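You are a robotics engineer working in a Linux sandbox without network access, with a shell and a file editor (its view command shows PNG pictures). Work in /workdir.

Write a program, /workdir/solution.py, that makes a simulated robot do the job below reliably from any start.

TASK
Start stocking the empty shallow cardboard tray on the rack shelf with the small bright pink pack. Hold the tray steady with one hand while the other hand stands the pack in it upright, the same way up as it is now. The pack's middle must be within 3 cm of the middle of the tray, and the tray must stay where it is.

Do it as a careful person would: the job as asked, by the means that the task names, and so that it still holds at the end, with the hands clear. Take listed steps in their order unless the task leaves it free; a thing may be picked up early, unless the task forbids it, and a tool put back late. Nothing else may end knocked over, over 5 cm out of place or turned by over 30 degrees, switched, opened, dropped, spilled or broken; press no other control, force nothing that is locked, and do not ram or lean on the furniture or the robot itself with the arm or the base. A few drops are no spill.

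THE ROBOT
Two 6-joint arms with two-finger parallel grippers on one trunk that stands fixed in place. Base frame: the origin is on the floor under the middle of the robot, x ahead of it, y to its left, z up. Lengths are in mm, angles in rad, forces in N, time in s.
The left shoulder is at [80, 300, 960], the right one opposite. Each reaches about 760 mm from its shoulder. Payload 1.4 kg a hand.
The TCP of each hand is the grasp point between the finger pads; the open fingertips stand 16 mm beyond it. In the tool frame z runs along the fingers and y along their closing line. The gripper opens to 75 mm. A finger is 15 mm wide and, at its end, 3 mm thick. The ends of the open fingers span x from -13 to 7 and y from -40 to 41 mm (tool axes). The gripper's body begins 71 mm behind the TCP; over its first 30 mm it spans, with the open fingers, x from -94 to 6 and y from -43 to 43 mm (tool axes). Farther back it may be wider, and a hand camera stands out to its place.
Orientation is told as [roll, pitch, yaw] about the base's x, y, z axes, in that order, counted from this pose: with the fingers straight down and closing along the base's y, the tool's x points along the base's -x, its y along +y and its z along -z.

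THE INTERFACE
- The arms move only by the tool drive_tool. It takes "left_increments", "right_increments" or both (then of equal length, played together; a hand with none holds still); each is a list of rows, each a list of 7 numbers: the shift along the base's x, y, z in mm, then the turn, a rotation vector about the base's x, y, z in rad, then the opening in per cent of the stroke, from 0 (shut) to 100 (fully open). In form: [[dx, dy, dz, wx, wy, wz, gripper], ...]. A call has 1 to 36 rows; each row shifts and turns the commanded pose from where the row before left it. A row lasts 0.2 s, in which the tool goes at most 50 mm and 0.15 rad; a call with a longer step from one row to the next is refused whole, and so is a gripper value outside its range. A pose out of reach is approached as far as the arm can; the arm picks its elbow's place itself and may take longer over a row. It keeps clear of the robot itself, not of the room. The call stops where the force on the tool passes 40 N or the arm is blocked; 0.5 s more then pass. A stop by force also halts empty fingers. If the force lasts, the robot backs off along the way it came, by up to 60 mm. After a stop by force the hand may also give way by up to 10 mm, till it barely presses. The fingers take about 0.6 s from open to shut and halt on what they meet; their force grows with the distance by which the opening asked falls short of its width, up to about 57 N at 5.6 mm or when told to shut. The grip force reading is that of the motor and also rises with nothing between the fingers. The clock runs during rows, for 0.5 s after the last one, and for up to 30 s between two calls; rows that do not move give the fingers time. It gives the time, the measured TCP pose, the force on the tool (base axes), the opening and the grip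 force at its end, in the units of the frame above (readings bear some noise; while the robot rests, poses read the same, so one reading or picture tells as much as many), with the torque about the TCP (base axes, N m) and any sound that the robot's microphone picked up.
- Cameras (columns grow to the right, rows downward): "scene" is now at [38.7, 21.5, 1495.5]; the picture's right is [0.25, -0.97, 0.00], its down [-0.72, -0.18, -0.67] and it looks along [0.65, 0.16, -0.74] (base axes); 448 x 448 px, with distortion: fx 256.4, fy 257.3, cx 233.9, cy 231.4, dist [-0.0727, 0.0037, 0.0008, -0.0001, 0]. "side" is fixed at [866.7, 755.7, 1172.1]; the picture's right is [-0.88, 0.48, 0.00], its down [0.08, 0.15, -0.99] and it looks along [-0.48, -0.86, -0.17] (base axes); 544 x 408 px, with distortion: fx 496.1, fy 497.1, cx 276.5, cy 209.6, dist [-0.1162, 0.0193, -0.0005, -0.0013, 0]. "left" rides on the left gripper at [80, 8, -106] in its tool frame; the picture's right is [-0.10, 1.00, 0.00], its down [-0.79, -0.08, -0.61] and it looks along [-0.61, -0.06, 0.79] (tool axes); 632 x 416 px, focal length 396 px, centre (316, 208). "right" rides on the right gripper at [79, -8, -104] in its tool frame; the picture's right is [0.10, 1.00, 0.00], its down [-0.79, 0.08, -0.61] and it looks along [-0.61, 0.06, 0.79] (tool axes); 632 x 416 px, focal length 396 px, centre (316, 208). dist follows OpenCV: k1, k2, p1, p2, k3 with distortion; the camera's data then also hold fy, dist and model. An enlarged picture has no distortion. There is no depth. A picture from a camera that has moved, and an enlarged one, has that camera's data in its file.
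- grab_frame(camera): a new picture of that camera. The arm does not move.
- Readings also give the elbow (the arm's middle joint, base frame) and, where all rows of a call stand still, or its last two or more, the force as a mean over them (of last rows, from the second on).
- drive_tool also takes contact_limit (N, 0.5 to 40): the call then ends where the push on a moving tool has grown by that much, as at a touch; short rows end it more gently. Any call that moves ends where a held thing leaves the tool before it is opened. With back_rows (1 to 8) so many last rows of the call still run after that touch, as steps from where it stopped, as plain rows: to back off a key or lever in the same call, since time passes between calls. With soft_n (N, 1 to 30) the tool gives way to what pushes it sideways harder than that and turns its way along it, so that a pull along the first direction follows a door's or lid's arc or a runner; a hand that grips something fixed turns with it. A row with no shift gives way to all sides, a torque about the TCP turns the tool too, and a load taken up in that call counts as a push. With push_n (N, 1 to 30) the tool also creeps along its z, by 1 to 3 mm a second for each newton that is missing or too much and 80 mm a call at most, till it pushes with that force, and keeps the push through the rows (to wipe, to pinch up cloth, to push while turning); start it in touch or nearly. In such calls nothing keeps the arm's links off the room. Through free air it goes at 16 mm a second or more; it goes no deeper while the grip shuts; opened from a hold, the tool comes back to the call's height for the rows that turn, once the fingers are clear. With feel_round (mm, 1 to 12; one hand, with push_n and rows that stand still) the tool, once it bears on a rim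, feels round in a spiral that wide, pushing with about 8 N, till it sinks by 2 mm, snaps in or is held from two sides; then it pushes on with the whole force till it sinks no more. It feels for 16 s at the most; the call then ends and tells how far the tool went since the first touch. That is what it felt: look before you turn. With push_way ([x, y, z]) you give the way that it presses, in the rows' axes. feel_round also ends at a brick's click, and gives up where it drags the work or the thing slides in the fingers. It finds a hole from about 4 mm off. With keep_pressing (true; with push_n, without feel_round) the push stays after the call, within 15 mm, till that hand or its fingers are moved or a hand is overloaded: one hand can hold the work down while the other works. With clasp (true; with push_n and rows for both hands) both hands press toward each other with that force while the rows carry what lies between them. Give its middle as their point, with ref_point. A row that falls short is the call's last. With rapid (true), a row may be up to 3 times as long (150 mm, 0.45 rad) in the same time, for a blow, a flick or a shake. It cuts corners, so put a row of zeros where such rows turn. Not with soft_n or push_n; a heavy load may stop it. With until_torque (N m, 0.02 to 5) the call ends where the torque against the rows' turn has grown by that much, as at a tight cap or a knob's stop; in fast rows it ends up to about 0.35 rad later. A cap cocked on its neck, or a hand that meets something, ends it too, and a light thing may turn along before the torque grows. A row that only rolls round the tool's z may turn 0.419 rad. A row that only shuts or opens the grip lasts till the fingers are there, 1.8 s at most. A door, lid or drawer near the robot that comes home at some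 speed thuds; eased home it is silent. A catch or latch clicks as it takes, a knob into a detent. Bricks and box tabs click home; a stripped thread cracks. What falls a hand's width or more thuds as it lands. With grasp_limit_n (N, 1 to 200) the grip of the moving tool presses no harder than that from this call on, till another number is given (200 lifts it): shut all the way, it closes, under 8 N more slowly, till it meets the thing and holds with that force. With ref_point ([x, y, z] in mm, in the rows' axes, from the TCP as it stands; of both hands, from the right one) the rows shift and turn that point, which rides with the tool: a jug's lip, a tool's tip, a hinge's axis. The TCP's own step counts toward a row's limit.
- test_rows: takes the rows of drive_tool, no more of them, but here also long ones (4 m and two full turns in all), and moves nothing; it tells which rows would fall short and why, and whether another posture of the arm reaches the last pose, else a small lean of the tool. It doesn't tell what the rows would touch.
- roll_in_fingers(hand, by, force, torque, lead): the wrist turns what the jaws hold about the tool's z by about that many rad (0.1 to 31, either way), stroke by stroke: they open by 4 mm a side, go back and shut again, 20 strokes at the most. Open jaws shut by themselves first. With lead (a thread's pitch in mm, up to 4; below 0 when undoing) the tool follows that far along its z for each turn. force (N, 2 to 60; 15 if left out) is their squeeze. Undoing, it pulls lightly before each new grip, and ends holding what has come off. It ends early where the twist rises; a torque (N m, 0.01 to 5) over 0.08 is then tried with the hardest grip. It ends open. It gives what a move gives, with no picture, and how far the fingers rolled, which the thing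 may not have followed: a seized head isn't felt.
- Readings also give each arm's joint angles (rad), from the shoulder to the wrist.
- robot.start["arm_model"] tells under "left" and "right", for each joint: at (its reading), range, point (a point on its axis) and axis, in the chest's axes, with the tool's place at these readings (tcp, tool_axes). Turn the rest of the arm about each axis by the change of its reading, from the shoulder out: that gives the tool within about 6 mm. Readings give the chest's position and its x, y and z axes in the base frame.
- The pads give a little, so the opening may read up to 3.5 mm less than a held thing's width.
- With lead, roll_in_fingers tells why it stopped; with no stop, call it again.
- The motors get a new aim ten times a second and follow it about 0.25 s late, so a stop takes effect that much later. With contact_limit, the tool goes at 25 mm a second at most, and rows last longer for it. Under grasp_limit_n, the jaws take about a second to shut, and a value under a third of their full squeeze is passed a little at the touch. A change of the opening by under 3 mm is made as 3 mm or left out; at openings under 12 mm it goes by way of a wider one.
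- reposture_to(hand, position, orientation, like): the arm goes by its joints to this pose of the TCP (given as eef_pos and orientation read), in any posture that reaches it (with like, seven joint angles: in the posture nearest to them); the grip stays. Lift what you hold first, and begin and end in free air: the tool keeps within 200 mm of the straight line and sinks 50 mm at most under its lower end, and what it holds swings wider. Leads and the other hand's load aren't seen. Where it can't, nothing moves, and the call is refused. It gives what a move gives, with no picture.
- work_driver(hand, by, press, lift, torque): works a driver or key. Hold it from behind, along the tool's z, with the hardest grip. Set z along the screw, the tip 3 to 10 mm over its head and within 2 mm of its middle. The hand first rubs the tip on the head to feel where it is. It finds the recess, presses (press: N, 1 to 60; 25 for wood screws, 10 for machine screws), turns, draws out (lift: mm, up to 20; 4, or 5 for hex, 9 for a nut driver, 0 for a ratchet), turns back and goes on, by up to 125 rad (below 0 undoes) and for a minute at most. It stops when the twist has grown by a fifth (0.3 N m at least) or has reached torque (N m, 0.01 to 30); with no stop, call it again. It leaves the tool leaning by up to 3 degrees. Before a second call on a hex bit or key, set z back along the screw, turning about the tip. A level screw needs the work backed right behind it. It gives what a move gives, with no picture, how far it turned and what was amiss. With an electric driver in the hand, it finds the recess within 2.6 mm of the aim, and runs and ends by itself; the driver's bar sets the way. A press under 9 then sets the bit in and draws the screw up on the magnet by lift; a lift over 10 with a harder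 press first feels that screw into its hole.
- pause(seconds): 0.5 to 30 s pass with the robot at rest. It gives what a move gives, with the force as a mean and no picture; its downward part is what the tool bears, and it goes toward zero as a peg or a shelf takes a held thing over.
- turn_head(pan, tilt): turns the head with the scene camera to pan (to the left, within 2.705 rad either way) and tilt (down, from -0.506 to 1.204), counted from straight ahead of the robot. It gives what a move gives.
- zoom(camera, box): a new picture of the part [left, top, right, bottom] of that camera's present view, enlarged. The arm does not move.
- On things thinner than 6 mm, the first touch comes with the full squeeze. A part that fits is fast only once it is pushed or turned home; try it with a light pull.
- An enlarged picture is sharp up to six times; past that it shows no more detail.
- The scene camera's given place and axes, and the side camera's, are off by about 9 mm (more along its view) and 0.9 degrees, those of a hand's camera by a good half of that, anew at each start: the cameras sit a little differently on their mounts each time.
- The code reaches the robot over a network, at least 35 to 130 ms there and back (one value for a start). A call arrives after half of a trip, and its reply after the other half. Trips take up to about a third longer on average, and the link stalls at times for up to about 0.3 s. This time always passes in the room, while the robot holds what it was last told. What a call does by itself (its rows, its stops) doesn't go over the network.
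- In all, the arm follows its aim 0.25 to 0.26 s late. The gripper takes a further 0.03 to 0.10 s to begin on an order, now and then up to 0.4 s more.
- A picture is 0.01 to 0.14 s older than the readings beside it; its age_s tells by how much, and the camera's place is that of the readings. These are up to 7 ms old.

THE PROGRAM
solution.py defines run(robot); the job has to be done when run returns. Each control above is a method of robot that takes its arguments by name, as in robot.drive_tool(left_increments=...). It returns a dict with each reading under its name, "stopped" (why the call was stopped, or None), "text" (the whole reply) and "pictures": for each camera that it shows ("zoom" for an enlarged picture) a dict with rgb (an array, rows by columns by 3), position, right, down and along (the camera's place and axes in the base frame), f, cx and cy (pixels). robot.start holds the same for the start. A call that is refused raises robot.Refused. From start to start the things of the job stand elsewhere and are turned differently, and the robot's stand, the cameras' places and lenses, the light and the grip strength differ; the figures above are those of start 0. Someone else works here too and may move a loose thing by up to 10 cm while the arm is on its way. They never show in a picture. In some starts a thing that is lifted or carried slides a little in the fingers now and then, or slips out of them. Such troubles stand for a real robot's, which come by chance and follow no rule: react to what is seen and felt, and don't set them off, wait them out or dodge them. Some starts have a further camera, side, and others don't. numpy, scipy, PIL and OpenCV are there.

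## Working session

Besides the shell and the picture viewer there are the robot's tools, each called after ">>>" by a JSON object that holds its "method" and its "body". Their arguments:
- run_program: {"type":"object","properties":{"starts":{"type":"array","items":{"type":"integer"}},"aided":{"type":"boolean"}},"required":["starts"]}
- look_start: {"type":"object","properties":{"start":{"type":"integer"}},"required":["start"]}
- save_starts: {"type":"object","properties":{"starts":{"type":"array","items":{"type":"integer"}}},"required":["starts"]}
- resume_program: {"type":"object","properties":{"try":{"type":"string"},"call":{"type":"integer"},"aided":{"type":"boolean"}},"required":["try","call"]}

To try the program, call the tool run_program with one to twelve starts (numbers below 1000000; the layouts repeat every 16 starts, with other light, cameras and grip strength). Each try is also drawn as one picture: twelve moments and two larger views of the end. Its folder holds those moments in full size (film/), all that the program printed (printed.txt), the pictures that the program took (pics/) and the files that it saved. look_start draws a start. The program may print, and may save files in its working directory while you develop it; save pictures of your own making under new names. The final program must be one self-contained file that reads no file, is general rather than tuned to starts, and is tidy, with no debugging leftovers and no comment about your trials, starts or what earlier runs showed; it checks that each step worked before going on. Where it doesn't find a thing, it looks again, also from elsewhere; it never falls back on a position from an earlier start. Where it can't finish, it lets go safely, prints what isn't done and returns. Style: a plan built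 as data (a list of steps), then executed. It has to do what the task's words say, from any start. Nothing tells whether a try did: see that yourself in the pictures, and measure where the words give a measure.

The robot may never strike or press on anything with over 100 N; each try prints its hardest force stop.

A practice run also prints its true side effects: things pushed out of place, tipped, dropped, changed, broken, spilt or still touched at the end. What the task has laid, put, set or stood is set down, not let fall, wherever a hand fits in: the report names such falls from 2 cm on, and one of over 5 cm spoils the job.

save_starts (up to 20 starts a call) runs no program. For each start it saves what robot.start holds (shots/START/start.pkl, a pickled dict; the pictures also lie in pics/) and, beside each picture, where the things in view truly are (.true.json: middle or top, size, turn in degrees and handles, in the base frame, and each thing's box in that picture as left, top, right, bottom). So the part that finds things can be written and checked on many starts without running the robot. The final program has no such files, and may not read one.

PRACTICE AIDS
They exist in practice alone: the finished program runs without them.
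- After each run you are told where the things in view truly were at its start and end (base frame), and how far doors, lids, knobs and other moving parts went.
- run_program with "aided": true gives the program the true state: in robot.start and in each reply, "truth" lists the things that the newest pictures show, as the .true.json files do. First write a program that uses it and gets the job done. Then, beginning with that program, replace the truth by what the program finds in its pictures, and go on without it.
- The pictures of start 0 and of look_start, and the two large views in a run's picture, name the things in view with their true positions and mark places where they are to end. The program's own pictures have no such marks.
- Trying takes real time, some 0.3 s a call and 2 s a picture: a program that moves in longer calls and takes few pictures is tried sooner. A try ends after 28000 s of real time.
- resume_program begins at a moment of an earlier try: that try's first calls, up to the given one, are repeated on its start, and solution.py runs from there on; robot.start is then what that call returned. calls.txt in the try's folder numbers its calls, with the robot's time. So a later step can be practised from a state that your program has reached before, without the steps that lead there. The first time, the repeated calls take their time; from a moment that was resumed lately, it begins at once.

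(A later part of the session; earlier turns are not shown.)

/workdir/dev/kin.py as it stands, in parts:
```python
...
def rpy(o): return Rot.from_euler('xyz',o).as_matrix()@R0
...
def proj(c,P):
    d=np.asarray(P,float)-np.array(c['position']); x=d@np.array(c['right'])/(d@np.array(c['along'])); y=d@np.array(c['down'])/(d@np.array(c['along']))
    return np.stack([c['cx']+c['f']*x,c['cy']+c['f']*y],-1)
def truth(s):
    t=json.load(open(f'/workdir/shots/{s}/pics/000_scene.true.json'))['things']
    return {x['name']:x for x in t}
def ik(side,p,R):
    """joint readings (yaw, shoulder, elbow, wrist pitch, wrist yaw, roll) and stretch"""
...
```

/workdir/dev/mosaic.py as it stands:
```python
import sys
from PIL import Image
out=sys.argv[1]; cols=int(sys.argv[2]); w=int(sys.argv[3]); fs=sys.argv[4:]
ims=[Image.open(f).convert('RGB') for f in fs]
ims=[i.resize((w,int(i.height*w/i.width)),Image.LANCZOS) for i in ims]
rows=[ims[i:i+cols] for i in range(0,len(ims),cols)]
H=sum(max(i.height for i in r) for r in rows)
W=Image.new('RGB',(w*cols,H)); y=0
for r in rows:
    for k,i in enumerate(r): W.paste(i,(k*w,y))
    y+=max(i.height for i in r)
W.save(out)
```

View /workdir/dev/m.png

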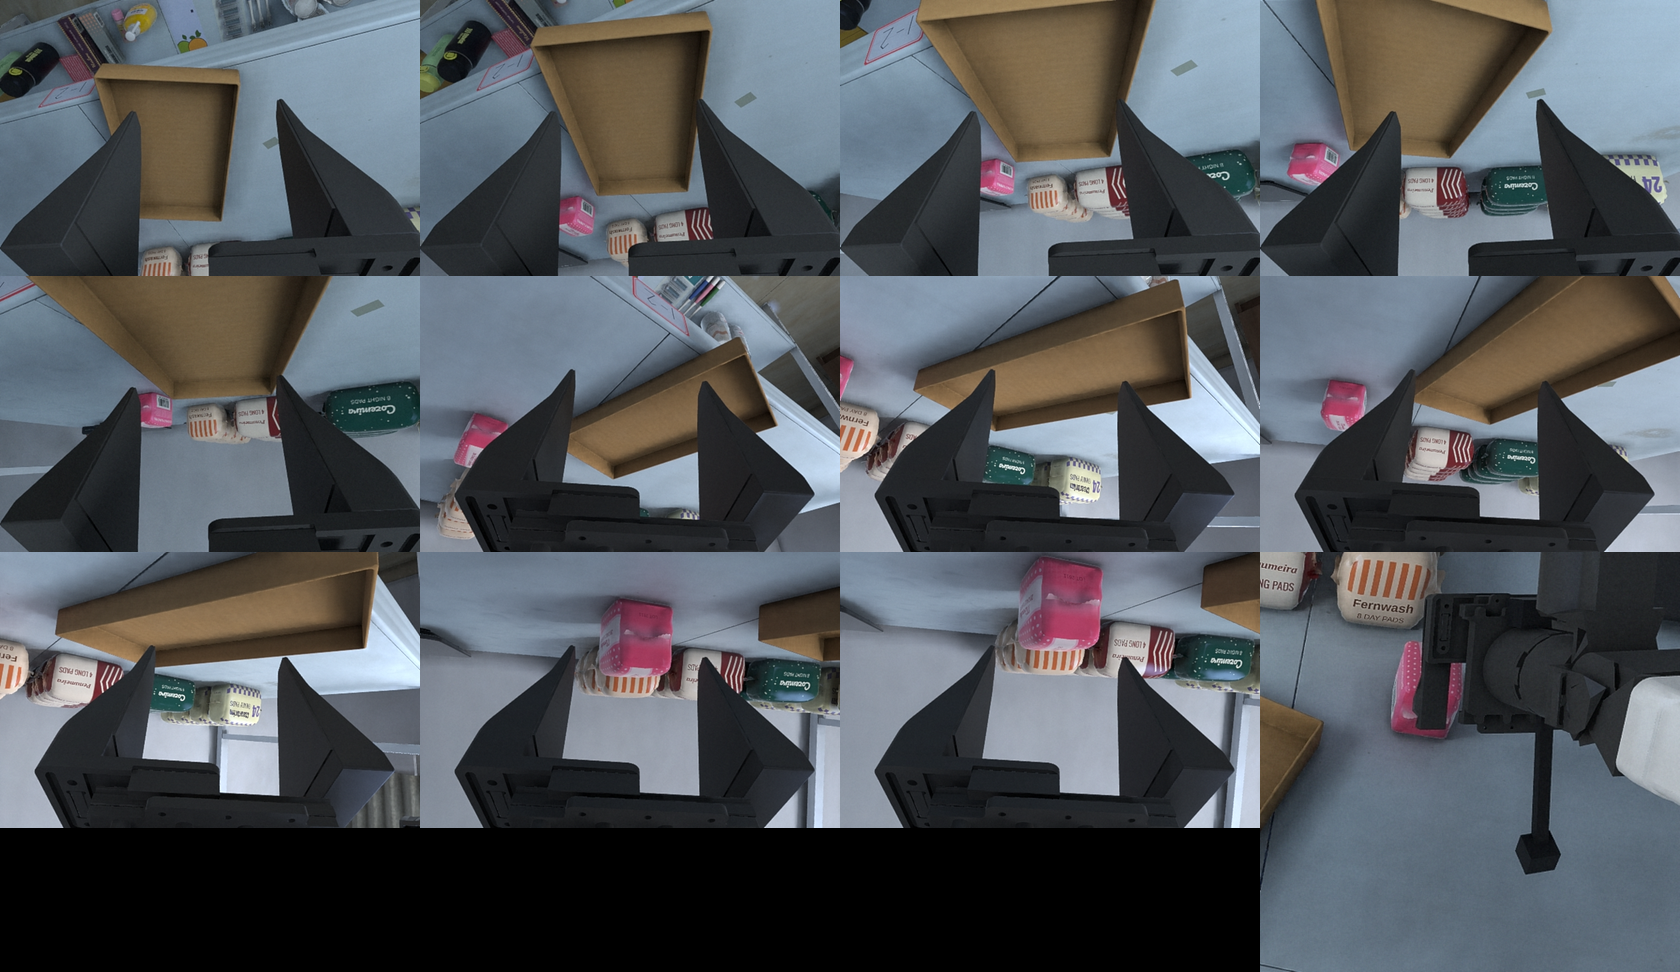

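```bash
cd /workdir/dev; cat > colors.py <<'E'
from kin import *
import cv2
def boxpts(c,size,yaw):
    g=np.array([[a,b,d] for a in(-.5,.5) for b in(-.5,.5) for d in(-.5,.5)])*size
    return g@Rot.from_euler('z',yaw,degrees=True).as_matrix().T+c
for s in range(16):
    d=pickle.load(open(f'../shots/{s}/start.pkl','rb')); t=truth(s); c=d['pictures']['scene']
    hsv=cv2.cvtColor(c['rgb'].astype(np.float32)/255,cv2.COLOR_RGB2HSV)
    o=f'{s:2d}'
    for n,sh in(('cardboard tray',12),('liner pack',0)):
        b=t[n]['box']; h=hsv[b[1]+sh:b[3]-sh,b[0]+sh:b[2]-sh].reshape(-1,3); h=h[h[:,1]>.42]
        if sh==0: h[:,0]=(h[:,0]+180)%360+180
        o+=' | '+' '.join(str(np.percentile(h[:,k]*(1 if k==0 else 100),[5,50,95]).round().astype(int)) for k in range(3))
    m=hsv[...,0]; red=((m>325)|(m<8))&(hsv[...,1]>.42); b=t['liner pack']['box']; red[b[1]-3:b[3]+3,b[0]-3:b[2]+3]=0; red[b[3]:]=0
    h=hsv[red]; h[:,0]=(h[:,0]+180)%360+180
    o+=' | red '+' '.join(str(np.percentile(h[:,k]*(1 if k==0 else 100),[5,50,95]).round().astype(int)) for k in range(3))
    print(o)
E
python3 colors.py
```

```text
 0 | [31 34 37] [42 44 48] [18 31 40] | [334 338 341] [43 51 63] [42 58 71] | red [347 353 357] [43 48 60] [20 31 38]
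 1 | [31 33 34] [42 44 46] [36 45 54] | [333 339 342] [44 51 63] [49 66 80] | red [348 354 357] [43 48 60] [26 36 45]
 2 | [35 36 37] [42 43 46] [29 39 47] | [332 336 340] [43 49 62] [40 52 66] | red [347 351 354] [43 49 58] [23 28 35]
 3 | [30 34 37] [42 44 49] [23 31 36] | [331 337 340] [43 50 63] [41 56 65] | red [346 353 357] [43 49 62] [15 29 39]
 4 | [30 33 37] [42 45 48] [22 37 42] | [335 339 341] [43 51 56] [34 58 69] | red [345 353 358] [43 51 64] [15 30 39]
 5 | [30 36 39] [42 43 50] [17 21 33] | [331 336 339] [43 50 63] [42 56 64] | red [344 350 355] [42 50 59] [12 28 35]
 6 | [32 34 36] [43 45 48] [25 32 36] | [334 336 339] [43 47 51] [45 60 66] | red [347 354 357] [43 49 60] [22 29 37]
 7 | [33 36 39] [42 43 47] [25 33 38] | [333 337 343] [43 52 65] [27 53 68] | red [345 352 357] [43 50 60] [14 29 36]
 8 | [30 32 35] [42 44 47] [27 40 53] | [333 337 340] [43 52 63] [43 62 83] | red [345 352 356] [43 49 60] [19 35 43]
 9 | [35 36 38] [42 43 45] [26 31 35] | [332 334 336] [43 48 51] [44 68 77] | red [346 351 354] [42 48 57] [16 31 38]
10 | [31 35 38] [42 43 46] [25 28 31] | [325 332 336] [43 49 60] [39 51 64] | red [343 348 352] [43 49 58] [22 28 35]
11 | [31 33 35] [43 45 47] [20 32 37] | [331 339 342] [44 50 61] [41 54 65] | red [350 354 360] [42 47 61] [15 32 39]
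12 | [30 35 40] [42 44 48] [22 27 31] | [330 334 337] [43 49 58] [30 53 67] | red [342 351 357] [43 49 62] [10 25 31]
13 | [31 38 42] [42 44 52] [13 18 29] | [327 332 336] [43 49 61] [35 50 61] | red [342 348 353] [42 48 58] [21 27 33]
14 | [33 34 36] [44 46 51] [22 31 36] | [340 342 344] [43 52 64] [40 54 64] | red [352 357 360] [42 49 61] [20 28 34]
15 | [35 37 41] [42 43 45] [22 27 30] | [328 333 337] [43 49 62] [44 55 64] | red [342 348 351] [42 49 57] [23 30 37]
```

>>> {"method": "save_starts", "body": {"starts": [20,37,54,73,90,108,1004,2005,31006,500009,777770,999996,123,4567,89012,345678,41,42,44,46]}}

```text
shots/20: start.pkl, pics/000_scene.true.json, pics/000_right.true.json, pics/000_left.true.json, pics/000_side.true.json
shots/37: start.pkl, pics/000_scene.true.json, pics/000_right.true.json, pics/000_left.true.json, pics/000_side.true.json
shots/54: start.pkl, pics/000_scene.true.json, pics/000_right.true.json, pics/000_left.true.json, pics/000_side.true.json
shots/73: start.pkl, pics/000_scene.true.json, pics/000_right.true.json, pics/000_left.true.json, pics/000_side.true.json
shots/90: start.pkl, pics/000_scene.true.json, pics/000_right.true.json, pics/000_left.true.json, pics/000_side.true.json
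shots/108: start.pkl, pics/000_scene.true.json, pics/000_right.true.json, pics/000_left.true.json, pics/000_side.true.json
shots/1004: start.pkl, pics/000_scene.true.json, pics/000_right.true.json, pics/000_left.true.json, pics/000_side.true.json
shots/2005: start.pkl, pics/000_scene.true.json, pics/000_right.true.json, pics/000_left.true.json, pics/000_side.true.json
shots/31006: start.pkl, pics/000_scene.true.json, pics/000_right.true.json, pics/000_left.true.json, pics/000_side.true.json
shots/500009: start.pkl, pics/000_scene.true.json, pics/000_right.true.json, pics/000_left.true.json, pics/000_side.true.json
shots/777770: start.pkl, pics/000_scene.true.json, pics/000_right.true.json, pics/000_left.true.json, pics/000_side.true.json
shots/999996: start.pkl, pics/000_scene.true.json, pics/000_right.true.json, pics/000_left.true.json, pics/000_side.true.json
shots/123: start.pkl, pics/000_scene.true.json, pics/000_right.true.json, pics/000_left.true.json, pics/000_side.true.json
shots/4567: start.pkl, pics/000_scene.true.json, pics/000_right.true.json, pics/000_left.true.json, pics/000_side.true.json
shots/89012: start.pkl, pics/000_scene.true.json, pics/000_right.true.json, pics/000_left.true.json, pics/000_side.true.json
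shots/345678: start.pkl, pics/000_scene.true.json, pics/000_right.true.json, pics/000_left.true.json, pics/000_side.true.json
shots/41: start.pkl, pics/000_scene.true.json, pics/000_right.true.json, pics/000_left.true.json, pics/000_side.true.json
shots/42: start.pkl, pics/000_scene.true.json, pics/000_right.true.json, pics/000_left.true.json, pics/000_side.true.json
shots/44: start.pkl, pics/000_scene.true.json, pics/000_right.true.json, pics/000_left.true.json, pics/000_side.true.json
shots/46: start.pkl, pics/000_scene.true.json, pics/000_right.true.json, pics/000_left.true.json, pics/000_side.true.json
```

```bash
cd /workdir/dev; python3 - <<'E'
from kin import *
import glob,os
for s in sorted(int(os.path.basename(p)) for p in glob.glob('../shots/*')):
    if s<16: continue
    t=truth(s); b=truth(s%16); d=pickle.load(open(f'../shots/{s}/start.pkl','rb'))
    same=all(t[n][k]==b[n][k] for n in('cardboard tray','liner pack') for k in('centre','size','yaw'))
    print(s,s%16,same,list(d['pictures']),d['head pan, tilt'],d['pictures']['scene']['f'],d['pictures']['left']['f'],d['left_eef_pos'],d['right_eef_pos'])
names={}
for p in glob.glob('../shots/*/pics/*.true.json'):
    for t in json.load(open(p))['things']:
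        if 'flask' not in t['name'] and t['name'] not in('cardboard tray','liner pack','delivery tray'): names.setdefault(t['name'],[]).append((p.split('/')[2],t.get('centre'),t.get('size'),t.get('yaw')))
for n,v in names.items(): print(n,v[:4])
E
```

```text
20 4 True ['scene', 'right', 'left', 'side'] [0.337, 0.86] 278.5 395.8 [305.7, 302.6, 1033.2] [236.4, -463.0, 1034.5]
37 5 True ['scene', 'right', 'left', 'side'] [0.035, 0.82] 274.1 395.8 [308.0, 300.2, 884.1] [303.5, -300.2, 883.8]
41 9 True ['scene', 'right', 'left', 'side'] [0.063, 0.799] 261.6 395.8 [307.9, 302.8, 885.6] [306.5, -302.7, 884.7]
42 10 True ['scene', 'right', 'left', 'side'] [0.113, 0.986] 262.6 395.8 [302.6, 301.0, 885.6] [305.8, -297.8, 884.6]
44 12 True ['scene', 'right', 'left', 'side'] [-0.115, 0.768] 227.5 395.8 [303.0, 300.2, 888.6] [306.7, -299.7, 884.0]
46 14 True ['scene', 'right', 'left', 'side'] [-0.459, 0.988] 257.4 395.8 [238.2, 460.7, 1034.2] [292.7, -376.0, 884.0]
54 6 True ['scene', 'right', 'left', 'side'] [0.005, 0.845] 228.2 395.8 [306.1, 302.7, 884.4] [308.0, -299.6, 884.2]
73 9 True ['scene', 'right', 'left', 'side'] [-0.063, 1.005] 250.4 395.8 [308.6, 299.8, 885.4] [306.2, -300.5, 884.7]
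90 10 True ['scene', 'right', 'left', 'side'] [-0.04, 0.859] 269.6 395.8 [303.3, 298.6, 886.3] [306.1, -300.1, 884.3]
108 12 True ['scene', 'right', 'left', 'side'] [0.206, 0.721] 236.7 395.8 [304.0, 298.3, 889.1] [307.0, -301.5, 884.7]
123 11 True ['scene', 'right', 'left', 'side'] [0.077, 0.841] 257.9 395.8 [301.7, 299.0, 888.1] [308.3, -300.2, 884.3]
1004 12 True ['scene', 'right', 'left', 'side'] [0.182, 1.045] 230.4 395.8 [302.4, 300.3, 888.5] [306.8, -301.3, 884.6]
2005 5 True ['scene', 'right', 'left', 'side'] [-0.063, 0.935] 257.7 395.8 [307.7, 300.7, 884.6] [304.5, -300.4, 884.0]
4567 7 True ['scene', 'right', 'left', 'side'] [0.234, 1.061] 243.9 395.8 [304.2, 302.1, 883.8] [306.7, -301.9, 884.7]
31006 14 True ['scene', 'right', 'left', 'side'] [-0.44, 0.897] 270.5 395.8 [305.5, 298.0, 1032.5] [237.2, -464.1, 1034.4]
89012 4 True ['scene', 'right', 'left', 'side'] [0.374, 0.974] 244.4 395.8 [306.5, 300.6, 1033.0] [236.5, -462.9, 1034.4]
345678 14 True ['scene', 'right', 'left', 'side'] [-0.412, 1.044] 257.7 395.8 [305.6, 301.5, 1032.2] [236.3, -463.2, 1033.7]
500009 9 True ['scene', 'right', 'left', 'side'] [-0.255, 1.033] 223.8 395.8 [307.9, 300.2, 885.2] [306.6, -301.5, 884.5]
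777770 10 True ['scene', 'right', 'left', 'side'] [0.059, 0.925] 246.3 395.8 [304.7, 298.1, 886.5] [305.8, -301.6, 884.3]
999996 12 True ['scene', 'right', 'left', 'side'] [0.257, 0.935] 272.5 395.8 [302.3, 297.9, 888.6] [306.8, -301.3, 884.5]
family pad pack [('345678', [719.0, 377.0, 924.0], [176.0, 71.0, 105.0], -93.0), ('345678', [719.0, 377.0, 924.0], [176.0, 71.0, 105.0], -93.0), ('345678', [719.0, 377.0, 924.0], [176.0, 71.0, 105.0], -93.0), ('345678', [719.0, 377.0, 924.0], [176.0, 71.0, 105.0], -93.0)]
```

```bash
cd /workdir/dev; cat > vis.py <<'E'
from kin import *
import cv2
from scipy.optimize import least_squares
def hsv(rgb,blur=0.8):
    return cv2.cvtColor(cv2.GaussianBlur(rgb.astype(np.float32)/255,(0,0),blur),cv2.COLOR_RGB2HSV)
def brown(rgb):
    h=hsv(rgb); m=((h[...,0]>20)&(h[...,0]<55)&(h[...,1]>.22)&(h[...,2]>.07)).astype(np.uint8)
    m=cv2.morphologyEx(m,cv2.MORPH_OPEN,np.ones((3,3)))
    n,l,st,_=cv2.connectedComponentsWithStats(m); k=1+np.argmax(st[1:,4]); return (l==k).astype(np.uint8),h
def outline(m,h):
    c=max(cv2.findContours(m,cv2.RETR_EXTERNAL,cv2.CHAIN_APPROX_NONE)[0],key=len)[:,0]
    dark=((h[...,2]<.2)&(h[...,1]<.3)).astype(np.uint8); dark=cv2.dilate(cv2.erode(dark,np.ones((3,3))),np.ones((11,11)))
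    dark[:3]=dark[-3:]=1; dark[:,:3]=dark[:,-3:]=1
    return c[dark[c[:,1],c[:,0]]==0].astype(float)
def sdist(poly,pts):
    hull=poly[cv2.convexHull(poly.astype(np.float32),returnPoints=False)[:,0]]
    e=np.roll(hull,-1,0)-hull; n=np.stack([e[:,1],-e[:,0]],1); n/=np.linalg.norm(n,axis=1)[:,None]
    return (pts@n.T-(hull*n).sum(1)).max(1)
def boxpts(c,size,yaw):
    g=np.array([[a,b,d] for a in(-.5,.5) for b in(-.5,.5) for d in(-.5,.5)])*size
    return g@Rot.from_euler('z',yaw,degrees=True).as_matrix().T+c
def moved(c,x):
    M=Rot.from_rotvec(x[3:6]).as_matrix(); d=dict(c); d['position']=np.array(c['position'])+x[:3]
    for k in('right','down','along'): d[k]=M@np.array(c[k])
    return d
def camfit(c,P):
    m,h=brown(c['rgb']); pts=outline(m,h)[::2]; x=np.zeros(6)
    for sc in(15,4,1):
        r=least_squares(lambda x:np.r_[sdist(proj(moved(c,x),P),pts)+.5,x[:3]/15,x[3:]/.08],x,loss='cauchy',f_scale=sc,x_scale=[10]*3+[.03]*3); x=r.x
    cov=np.linalg.inv(r.jac.T@r.jac)*9
    return x,np.median(abs(r.fun)),np.sqrt(np.diag(cov))
E
cat > err.py <<'E'
from vis import *
import sys
for run in sys.argv[1:]:
    log=pickle.load(open(f'../runs/{run}/log.pkl','rb')); t=truth(int(run.split('start')[1])%16)['cardboard tray']
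    P=boxpts(t['centre'],t['size'],t['yaw'])
    for i,(h,r,p) in enumerate(log):
        if i in(6,7,13,14,15,16,17): continue
        c=p[h]; x,res,sd=camfit(c,P); R=rpy(r[h+'_orientation']); tcp=np.array(r[h+'_eef_pos'])
        dt=x[:3]+np.cross(x[3:],tcp-c['position'])
        print(run[-2:],h[0],'cam',x[:3].round(0),'tcp',dt.round(0),'rot(tool)',np.degrees(R.T@x[3:]).round(1),'res %.2f'%res,'sd',sd[:3].max().round(1),np.degrees(sd[3:].max()).round(1))
E
python3 err.py 004_start0 004_start16 004_start32
```

```text
t0 l cam [-2.  1.  4.] tcp [-3.  3.  3.] rot(tool) [ 0.9  1.  -2.9] res 0.31 sd 3.0 0.6
t0 l cam [-2.  1.  3.] tcp [-2.  4.  1.] rot(tool) [ 0.8  1.1 -2.8] res 0.26 sd 2.0 0.4
t0 l cam [-2.  1.  2.] tcp [-2.  4. -0.] rot(tool) [ 0.6  1.2 -2.6] res 0.24 sd 2.0 0.6
t0 l cam [-1.  2.  3.] tcp [-2.  5.  0.] rot(tool) [ 0.2  1.3 -2.2] res 0.27 sd 2.6 0.8
t0 l cam [-3. -0.  2.] tcp [-2.  1.  1.] rot(tool) [ 1.   0.7 -2.8] res 0.28 sd 1.8 0.5
t0 l cam [-6.  4.  1.] tcp [-5.  6. -1.] rot(tool) [ 0.6  1.1 -2.6] res 0.23 sd 1.6 0.5
t0 r cam [ -7. -16.   9.] tcp [ -5. -16.  11.] rot(tool) [-1.  -1.   2.1] res 0.28 sd 4.3 0.4
t0 r cam [ -9. -16.   8.] tcp [ -8. -17.   9.] rot(tool) [-0.5 -0.5  2.1] res 0.32 sd 1.9 0.3
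t0 r cam [ -56.  105. -144.] tcp [  7. 103. -93.] rot(tool) [ 15.7 -23.8  22.1] res 6.96 sd 7.1 1.3
t0 r cam [ -9. -21.  10.] tcp [ -9. -20.  11.] rot(tool) [-1.6 -0.   1.2] res 0.27 sd 9.5 1.4
t0 r cam [-12. -18.   5.] tcp [-11. -19.   6.] rot(tool) [-0.7 -0.3  1.6] res 0.28 sd 1.7 0.3
16 l cam [-4. -1.  5.] tcp [-5.  1.  4.] rot(tool) [ 1.2  0.7 -2.6] res 0.33 sd 3.1 0.6
16 l cam [-4. -0.  3.] tcp [-4.  2.  2.] rot(tool) [ 0.9  0.7 -2.6] res 0.25 sd 1.9 0.4
16 l cam [-4. -0.  2.] tcp [-4.  2.  0.] rot(tool) [ 0.8  0.9 -2.4] res 0.24 sd 2.0 0.6
16 l cam [-2. -1.  2.] tcp [-3.  1.  0.] rot(tool) [ 0.4  0.9 -2. ] res 0.23 sd 2.0 0.6
16 l cam [-5. -1.  1.] tcp [-5.  0.  1.] rot(tool) [ 1.2  0.4 -2.5] res 0.30 sd 1.7 0.5
16 l cam [-7.  2.  0.] tcp [-6.  4. -1.] rot(tool) [ 0.9  0.8 -2.4] res 0.22 sd 1.6 0.5
16 r cam [ -4. -11.  -7.] tcp [ -1. -12.  -5.] rot(tool) [-0.6 -1.1  2.6] res 0.29 sd 4.0 0.4
16 r cam [ -3. -10.  -5.] tcp [ -0. -11.  -4.] rot(tool) [-0.2 -0.5  2.4] res 0.29 sd 1.9 0.3
16 r cam [-2. -9. -4.] tcp [ 0. -9. -3.] rot(tool) [-0.5 -0.5  2.1] res 0.27 sd 2.5 0.4
16 r cam [-11. -10.  -0.] tcp [-10. -12.   0.] rot(tool) [-0.  -0.2  2. ] res 0.25 sd 58.3 7.6
16 r cam [-3. -8. -5.] tcp [-1. -9. -4.] rot(tool) [-0.4 -0.2  2. ] res 0.28 sd 1.9 0.3
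32 l cam [-7. -0.  4.] tcp [-6.  4.  4.] rot(tool) [-0.2 -0.  -3. ] res 0.30 sd 3.0 0.6
32 l cam [-7. -0.  3.] tcp [-5.  4.  3.] rot(tool) [-0.5  0.  -2.9] res 0.24 sd 1.9 0.4
32 l cam [-8. -0.  1.] tcp [-6.  4.  1.] rot(tool) [-0.7  0.1 -2.6] res 0.23 sd 2.1 0.6
32 l cam [-5. -1.  1.] tcp [-5.  4.  0.] rot(tool) [-1.1  0.3 -2.3] res 0.25 sd 2.0 0.6
32 l cam [-9.  1. -0.] tcp [-5.  3.  1.] rot(tool) [-0.3 -0.4 -2.8] res 0.29 sd 1.7 0.5
32 l cam [-7.  2. -1.] tcp [-5.  6. -2.] rot(tool) [-0.6  0.2 -2.7] res 0.22 sd 1.6 0.5
32 r cam [-9. -9. -4.] tcp [-7. -9. -2.] rot(tool) [-1.  -0.8  2. ] res 0.29 sd 3.9 0.4
32 r cam [-9. -7. -4.] tcp [-8. -8. -4.] rot(tool) [-0.6 -0.3  2. ] res 0.31 sd 1.9 0.3
32 r cam [ -82.   80. -116.] tcp [-14.  71. -80.] rot(tool) [ 18.7 -16.9  22.4] res 7.24 sd 2.1 0.5
32 r cam [ -6. -11.  -2.] tcp [ -6. -10.  -2.] rot(tool) [-1.4  0.   1.4] res 0.28 sd 6.9 1.0
32 r cam [-10.  -6.  -6.] tcp [-9. -7. -5.] rot(tool) [-0.8 -0.2  1.7] res 0.31 sd 1.7 0.3
```

```bash
cd /workdir/dev; python3 - <<'E'
from vis import *
from PIL import Image, ImageDraw
fs=[]
for run in ('004_start0','004_start16','004_start32'):
    log=pickle.load(open(f'../runs/{run}/log.pkl','rb'))
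    for i in (5,12):
        h,r,p=log[i]; c=p[h]; R=rpy(r[h+'_orientation']); tcp=np.array(r[h+'_eef_pos'])
        if run=='004_start0' or 1: print(h,(R.T@(c['position']-tcp)).round(1),(R.T@c['right']).round(3),(R.T@c['along']).round(3))
        im=Image.fromarray(c['rgb']).point(lambda v:255*(v/255)**0.55); D=ImageDraw.Draw(im)
        for sg in(1,-1):
            u=proj(c,tcp+np.array([[7,37.5*sg,-71],[7,37.5*sg,16],[-8,37.5*sg,16],[-8,40.5*sg,16],[7,40.5*sg,16]])@R.T); D.line([tuple(x) for x in u],fill='red')
        im.save(f'o{len(fs)}.png'); fs.append(f'o{len(fs)}.png')
import subprocess; subprocess.run(['python3','mosaic.py','m.png','2','632']+fs)
E
```

```text
left [  79.5    7.5 -105.6] [-0.099  0.995 -0.001] [-0.61  -0.06   0.791]
right [  78.9   -7.4 -104.2] [ 0.097  0.995 -0.001] [-0.61  0.06  0.79]
left [  80.4    6.9 -105.8] [-0.098  0.995 -0.001] [-0.609 -0.06   0.791]
right [  79.    -7.9 -106.7] [ 0.097  0.995 -0.002] [-0.61   0.061  0.79 ]
left [  79.5    7.2 -105.7] [-0.098  0.995 -0.001] [-0.609 -0.059  0.791]
right [  78.7   -7.9 -106.4] [ 0.097  0.995 -0.   ] [-0.61  0.06  0.79]
```

View /workdir/dev/m.png

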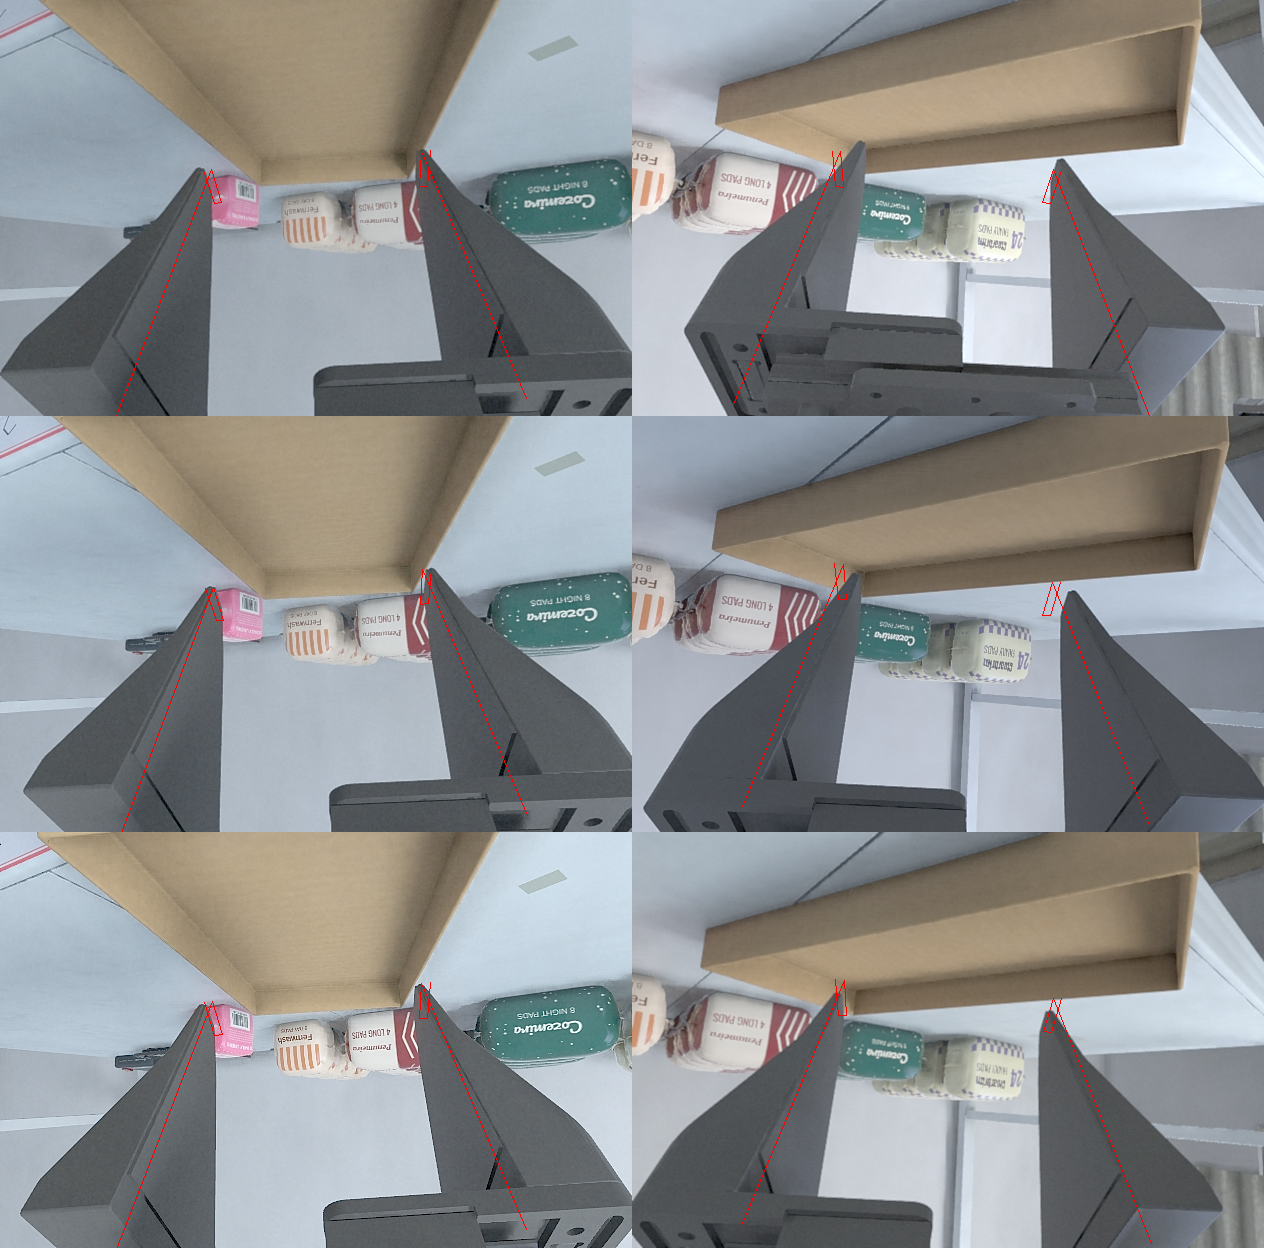

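```bash
cd /workdir
cd dev; cat > lib.py <<'E'
import cv2
import numpy as np
from scipy.optimize import least_squares
from scipy.spatial.transform import Rotation

# ---------------------------------------------------------------- the things
SHELF_Z = 872.0
TRAY = np.array([300.0, 160.0, 30.0])
PACK = np.array([73.0, 52.0, 59.0])
PACK_ROUND = 6.0
UP = np.array([0.0, 0.0, 1.0])
SIDES = {"left": 1, "right": -1}
FINGERS_DOWN = np.diag([-1.0, 1.0, -1.0])
CORNERS = np.array([[x, y, z] for x in (-1, 1) for y in (-1, 1) for z in (-1, 1)], float)
rad, deg, norm = np.radians, np.degrees, np.linalg.norm


def turn(vector):
    return cv2.Rodrigues(np.asarray(vector, float))[0]


def turn_between(a, b):
    return Rotation.from_matrix(b @ a.T).as_rotvec()


def heading(angle):
    return np.array([np.cos(angle), np.sin(angle), 0.0])


def wrap(angle, period=2 * np.pi):
    return (angle + period / 2) % period - period / 2


def tool_axes(azimuth, pitch):
    """Tool axes with a level closing line, the fingers leaning by pitch from straight down toward azimuth."""
    return turn(azimuth * UP) @ turn([0, -pitch, 0]) @ FINGERS_DOWN


class Box:
    """A box with rounded edges that rests on the shelf."""

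    def __init__(self, size, rounding, x, y, yaw, foot=SHELF_Z):
        self.size, self.rounding, self.yaw, self.foot = np.asarray(size, float), rounding, yaw, foot
        self.centre = np.array([x, y, foot + size[2] / 2])
        self.axes = turn(yaw * UP)

    def moved(self, dx, dy, dyaw):
        return Box(self.size, self.rounding, self.centre[0] + dx, self.centre[1] + dy, self.yaw + dyaw, self.foot)

    def core(self):
        return self.centre + (CORNERS * (self.size / 2 - self.rounding)) @ self.axes.T

    def distance(self, points):
        q = np.abs((points - self.centre) @ self.axes) - (self.size / 2 - self.rounding)
        return norm(np.maximum(q, 0), axis=-1) + np.minimum(q.max(-1), 0) - self.rounding


# ---------------------------------------------------------------- seeing
class View:
    """A picture with its camera."""

    def __init__(self, picture):
        self.rgb = np.asarray(picture["rgb"])
        self.place = np.array(picture["position"], float)
        self.axes = np.column_stack([picture[k] for k in ("right", "down", "along")]).astype(float)
        self.focal = np.array([picture["f"], picture.get("fy", picture["f"])], float)
        self.middle = np.array([picture["cx"], picture["cy"]], float)
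        self.k1 = picture["dist"][0] if "dist" in picture else 0.0
        smooth = cv2.GaussianBlur(self.rgb.astype(np.float32) / 255, (0, 0), 0.9)
        self.hue, self.sat, self.val = cv2.split(cv2.cvtColor(smooth, cv2.COLOR_RGB2HSV))
        self.warm = (smooth[..., 0] - smooth[..., 2]) / (self.val + 0.02)

    def project(self, points, shift=(0, 0, 0), twist=(0, 0, 0)):
        local = (points - self.place - shift) @ (turn(twist) @ self.axes)
        depth = np.maximum(local[..., 2:], 5.0)
        flat = local[..., :2] / depth
        return self.middle + self.focal * flat * (1 + self.k1 * (flat ** 2).sum(-1, keepdims=True)), depth

    def on_level(self, pixels, z):
        flat = (np.atleast_2d(pixels) - self.middle) / self.focal
        flat = flat / (1 + self.k1 * (flat ** 2).sum(1, keepdims=True))
        rays = np.column_stack([flat, np.ones(len(flat))]) @ self.axes.T
        return self.place + rays * (z - self.place[2]) / np.minimum(rays[:, 2:], -1e-3)

    def silhouette(self, box, shift=(0, 0, 0), twist=(0, 0, 0)):
        pixels, depth = self.project(box.core(), shift, twist)
        if box.rounding:
            ring = np.array([heading(a)[:2] for a in np.arange(16) * np.pi / 8])
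            pixels = (pixels[:, None] + ring * (box.rounding * self.focal[0] / depth)[:, None]).reshape(-1, 2)
        return pixels[cv2.convexHull(pixels.astype(np.float32), returnPoints=False)[:, 0]]

    def black(self):
        """Pixels with the colour of the robot's hands."""
        dark = (self.val < 0.45 * np.percentile(self.val, 80)) & (self.warm < 0.15) & (self.sat < 0.5)
        return opened(dark, 3)


def disc(size):
    size = max(int(size), 1) | 1
    return cv2.getStructuringElement(cv2.MORPH_ELLIPSE, (size, size))


def opened(mask, size):
    return cv2.morphologyEx(mask.astype(np.uint8), cv2.MORPH_OPEN, disc(size))


def blobs(mask, least):
    count, labels, stats, _ = cv2.connectedComponentsWithStats(mask.astype(np.uint8))
    order = sorted(range(1, count), key=lambda k: -stats[k, cv2.CC_STAT_AREA])
    return [labels == k for k in order if stats[k, cv2.CC_STAT_AREA] >= least]


def pixels_of(mask):
    return np.argwhere(mask)[:, ::-1].astype(float)


def brown(view):
    return opened((view.hue > 18) & (view.hue < 60) & (view.warm > 0.16) & (view.val > 0.07), 3)


def pink(view):
    """The bright pink pixels; dark red, whose hue lies a little higher, is left out."""
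    hue = wrap(view.hue - 335, 360)
    vivid = (np.abs(hue) < 16) & (view.sat > 0.38) & (view.val > 0.55 * np.percentile(view.val, 70))
    if vivid.sum() < 15:
        return vivid
    brightest = vivid & (view.val >= np.percentile(view.val[vivid], 60))
    own, bright = np.median(hue[brightest]), np.median(view.val[brightest])
    return (hue > own - 20) & (hue < own + 8) & (view.sat > 0.25) & (view.val > 0.4 * bright)


def outside(polygon, points):
    edges = np.roll(polygon, -1, 0) - polygon
    normals = np.column_stack([edges[:, 1], -edges[:, 0]]) / np.maximum(norm(edges, axis=1), 1e-9)[:, None]
    return (points @ normals.T - (polygon * normals).sum(1)).max(1)


def free_outline(view, mask, convex):
    """Points on the edge of a mask where neither a hand nor the picture's border hides the thing."""
    mask = mask.astype(np.uint8)
    if convex:
        mask = cv2.fillConvexPoly(np.zeros_like(mask), cv2.convexHull(pixels_of(mask).astype(np.int32)), 1)
    points = max(cv2.findContours(mask, cv2.RETR_EXTERNAL, cv2.CHAIN_APPROX_NONE)[0], key=len)[:, 0]
    hidden = cv2.dilate(opened(view.black(), 7), disc(13))
    hidden[:3] = hidden[-3:] = hidden[:, :3] = hidden[:, -3:] = 1
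    free = points[hidden[points[:, 1], points[:, 0]] == 0]
    return free[::len(free) // 200 + 1].astype(float), len(free) / len(points)


def fit(view, box, outline, box_spread, camera_spread, scales=(10, 3, 1)):
    """Match a box's silhouette to an outline. The box (x, y, yaw) and the camera (shift, twist) give way
    by their spreads. Returns the box, the camera's shift and twist, and the share of the outline that is met."""
    spread = np.concatenate([box_spread, camera_spread])
    loose = spread > 0

    def unpack(x):
        values = np.zeros(9)
        values[loose] = x * spread[loose]
        return box.moved(*values[:3]), values[3:6], values[6:]

    def misses(x):
        return outside(view.silhouette(*unpack(x)), outline) + 0.5

    def residuals(x, scale):
        m = misses(x) / scale
        return np.concatenate([np.sign(m) * np.sqrt(np.log1p(m * m)) * 6 / np.sqrt(len(m)), x])

    x = np.zeros(loose.sum())
    for scale in scales:
        x = least_squares(residuals, x, args=(scale,), max_nfev=25).x
    return (*unpack(x), np.mean(np.exp(-0.5 * (misses(x) / (2 * scales[-1])) ** 2)))


def fingertips(view):
    """The pixels of the two open fingertips in a hand camera's picture, or None."""
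    height, width = view.val.shape
    hand = np.zeros((height, width), bool)
    for blob in blobs(opened(view.black(), 5), 3000):
        if blob[-5:].any():
            hand |= blob
    tips = []
    for columns in (slice(width // 5, width // 2), slice(width // 2, 4 * width // 5)):
        found = pixels_of(hand[:, columns]) + [columns.start, 0]
        if not len(found):
            return None
        top = found[:, 1].min()
        tips.append([found[found[:, 1] < top + 6, 0].mean(), top])
    return np.array(tips)
E
cat > t1.py <<'E'
from lib import *
import pickle, kin
from PIL import Image, ImageDraw
fs=[]
for run in ('004_start0','004_start16','004_start32'):
    log=pickle.load(open(f'../runs/{run}/log.pkl','rb'))
    for h in('left','right'):
        print(run,h,[fingertips(View(p[h])).round(1).ravel().tolist() for hh,r,p in log if hh==h][:5])
    t=kin.truth(0)['liner pack']
    for i in (13,14,15):
        h,r,p=log[i]; v=View(p[h]); m=blobs(cv2.morphologyEx(pink(v).astype(np.uint8),cv2.MORPH_CLOSE,disc(5)),200)[0]
        m=opened(m,7)
        o,share=free_outline(v,m,True); b=Box(PACK,PACK_ROUND,*t['centre'][:2],rad(t['yaw']))
        b2,sh,tw,q=fit(v,b,o,[0,0,0],[15,15,15,*rad([3,3,3])],scales=(20,5,1.5))
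        R=kin.rpy(r[h+'_orientation'])
        print('  ',sh.round(1),deg(R.T@tw).round(1),round(q,2),round(share,2))
        im=Image.fromarray(v.rgb).resize((1264,832),Image.LANCZOS); D=ImageDraw.Draw(im); s=v.silhouette(b2,sh,tw)*2+.5; D.line([tuple(x) for x in np.r_[s,s[:1]]],fill='lime')
        for x in o*2+.5: D.point(tuple(x),fill='yellow')
        c=s.mean(0); im.crop((c[0]-200,c[1]-200,c[0]+200,c[1]+200)).save(f'o{len(fs)}.png'); fs.append(f'o{len(fs)}.png')
import subprocess; subprocess.run(['python3','mosaic.py','m.png','3','400']+fs[:6])
E
time python3 t1.py
```

```text
004_start0 left [[199.0, 168.0, 421.9, 150.0], [199.6, 168.0, 421.7, 150.0], [198.9, 168.0, 422.2, 149.0], [199.5, 169.0, 422.0, 150.0], [198.9, 169.0, 422.4, 150.0]]
004_start0 right [[227.4, 141.0, 429.1, 159.0], [227.8, 141.0, 429.0, 160.0], [227.1, 142.0, 429.6, 160.0], [227.3, 142.0, 429.5, 159.0], [313.0, 79.0, 410.4, 0.0]]
   [-27.8  10.   15.4] [3.1 0.3 4.3] 0.92 0.95
   [-25.6  10.2   3.3] [ 3.9 -0.6  4.6] 0.94 0.84
   [-27.3   8.    2.1] [ 4.  -0.9  4.8] 0.91 0.68
004_start16 left [[210.2, 171.0, 430.9, 153.0], [210.5, 170.0, 430.9, 152.0], [210.2, 171.0, 430.9, 152.0], [210.3, 172.0, 430.9, 152.0], [210.0, 171.0, 431.1, 153.0]]
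004_start16 right [[221.7, 158.0, 440.5, 175.0], [222.0, 158.0, 440.4, 175.0], [221.6, 158.0, 440.9, 175.0], [222.1, 157.0, 441.7, 175.0], [223.0, 157.0, 440.2, 174.0]]
   [-17.6  14.7  12.3] [3.4 1.6 5.2] 0.92 0.87
   [-21.8  24.5   1.2] [6.4 0.8 7.4] 0.92 0.73
   [-17.9   7.8  -2.3] [ 4.4 -0.1  4.2] 0.86 0.69
004_start32 left [[202.2, 173.0, 419.9, 153.0], [201.9, 172.0, 420.0, 153.0], [201.8, 173.0, 420.2, 153.0], [202.3, 173.0, 420.1, 153.0], [201.9, 173.0, 420.2, 153.0]]
004_start32 right [[204.1, 161.0, 417.6, 179.0], [204.4, 161.0, 417.6, 180.0], [203.8, 162.0, 417.9, 179.0], [203.6, 161.0, 417.9, 180.0], [204.8, 161.0, 417.9, 179.0]]
   [-19.9  16.9   4.7] [2.6 0.7 4.2] 0.95 0.92
   [-17.3  16.1  -0.6] [3.3 0.9 4.5] 0.92 0.87
   [-15.5  13.4  -4.1] [3.3 0.  3.9] 0.91 0.7
real	0m2.331s
user	0m2.253s
sys	0m0.224s
```

View /workdir/dev/m.png

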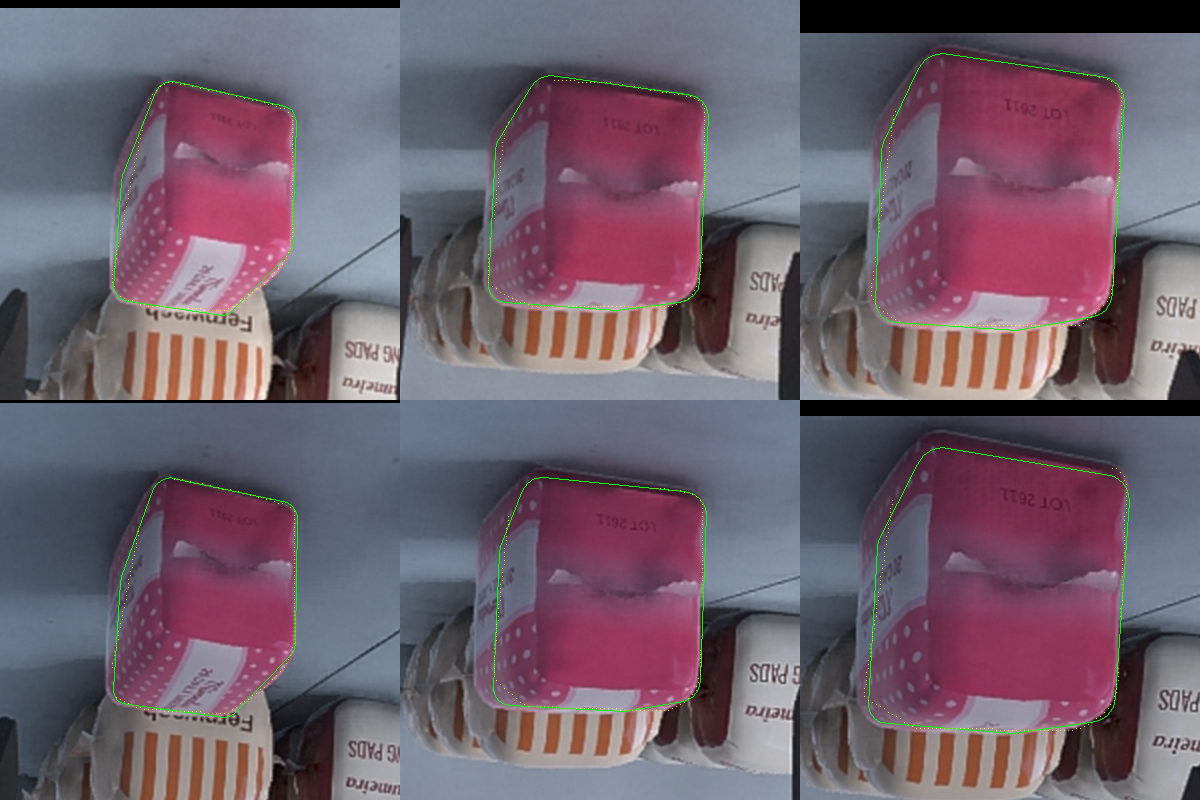

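```bash
cd /workdir/dev; cat > t2.py <<'E'
from lib import *
import pickle, json
from PIL import Image
ims=[]
for run,i in (('004_start0',15),('004_start16',14),('004_start32',13)):
    h,r,p=pickle.load(open(f'../runs/{run}/log.pkl','rb'))[i]; ims.append(p[h]['rgb'][0:230,210:440])
ims.append(np.array(Image.open('../runs/002_start0/pics/001_zoom.png').convert('RGB'))[100:330,100:330])
rows=[]
for im in ims:
    s=cv2.GaussianBlur(im.astype(np.float32)/255,(0,0),.9); R,G,B=cv2.split(s)
    a=(R-G)/(R+G+.03); b=(B-G)/(R+G+.03)
    A=cv2.applyColorMap(np.clip((a+.1)/.4*255,0,255).astype(np.uint8)//32*32+16,cv2.COLORMAP_JET)[...,::-1]
    Bm=cv2.applyColorMap(np.clip(b/np.maximum(a,.02)/.8*255,0,255).astype(np.uint8)//32*32+16,cv2.COLORMAP_JET)[...,::-1]*(a>.04)[...,None]
    rows.append(np.vstack([im,A,Bm]))
Image.fromarray(np.hstack(rows).astype(np.uint8)).resize((1380,1035),Image.NEAREST).save('m.png')
E
python3 t2.py
```

```text
(no output)
```

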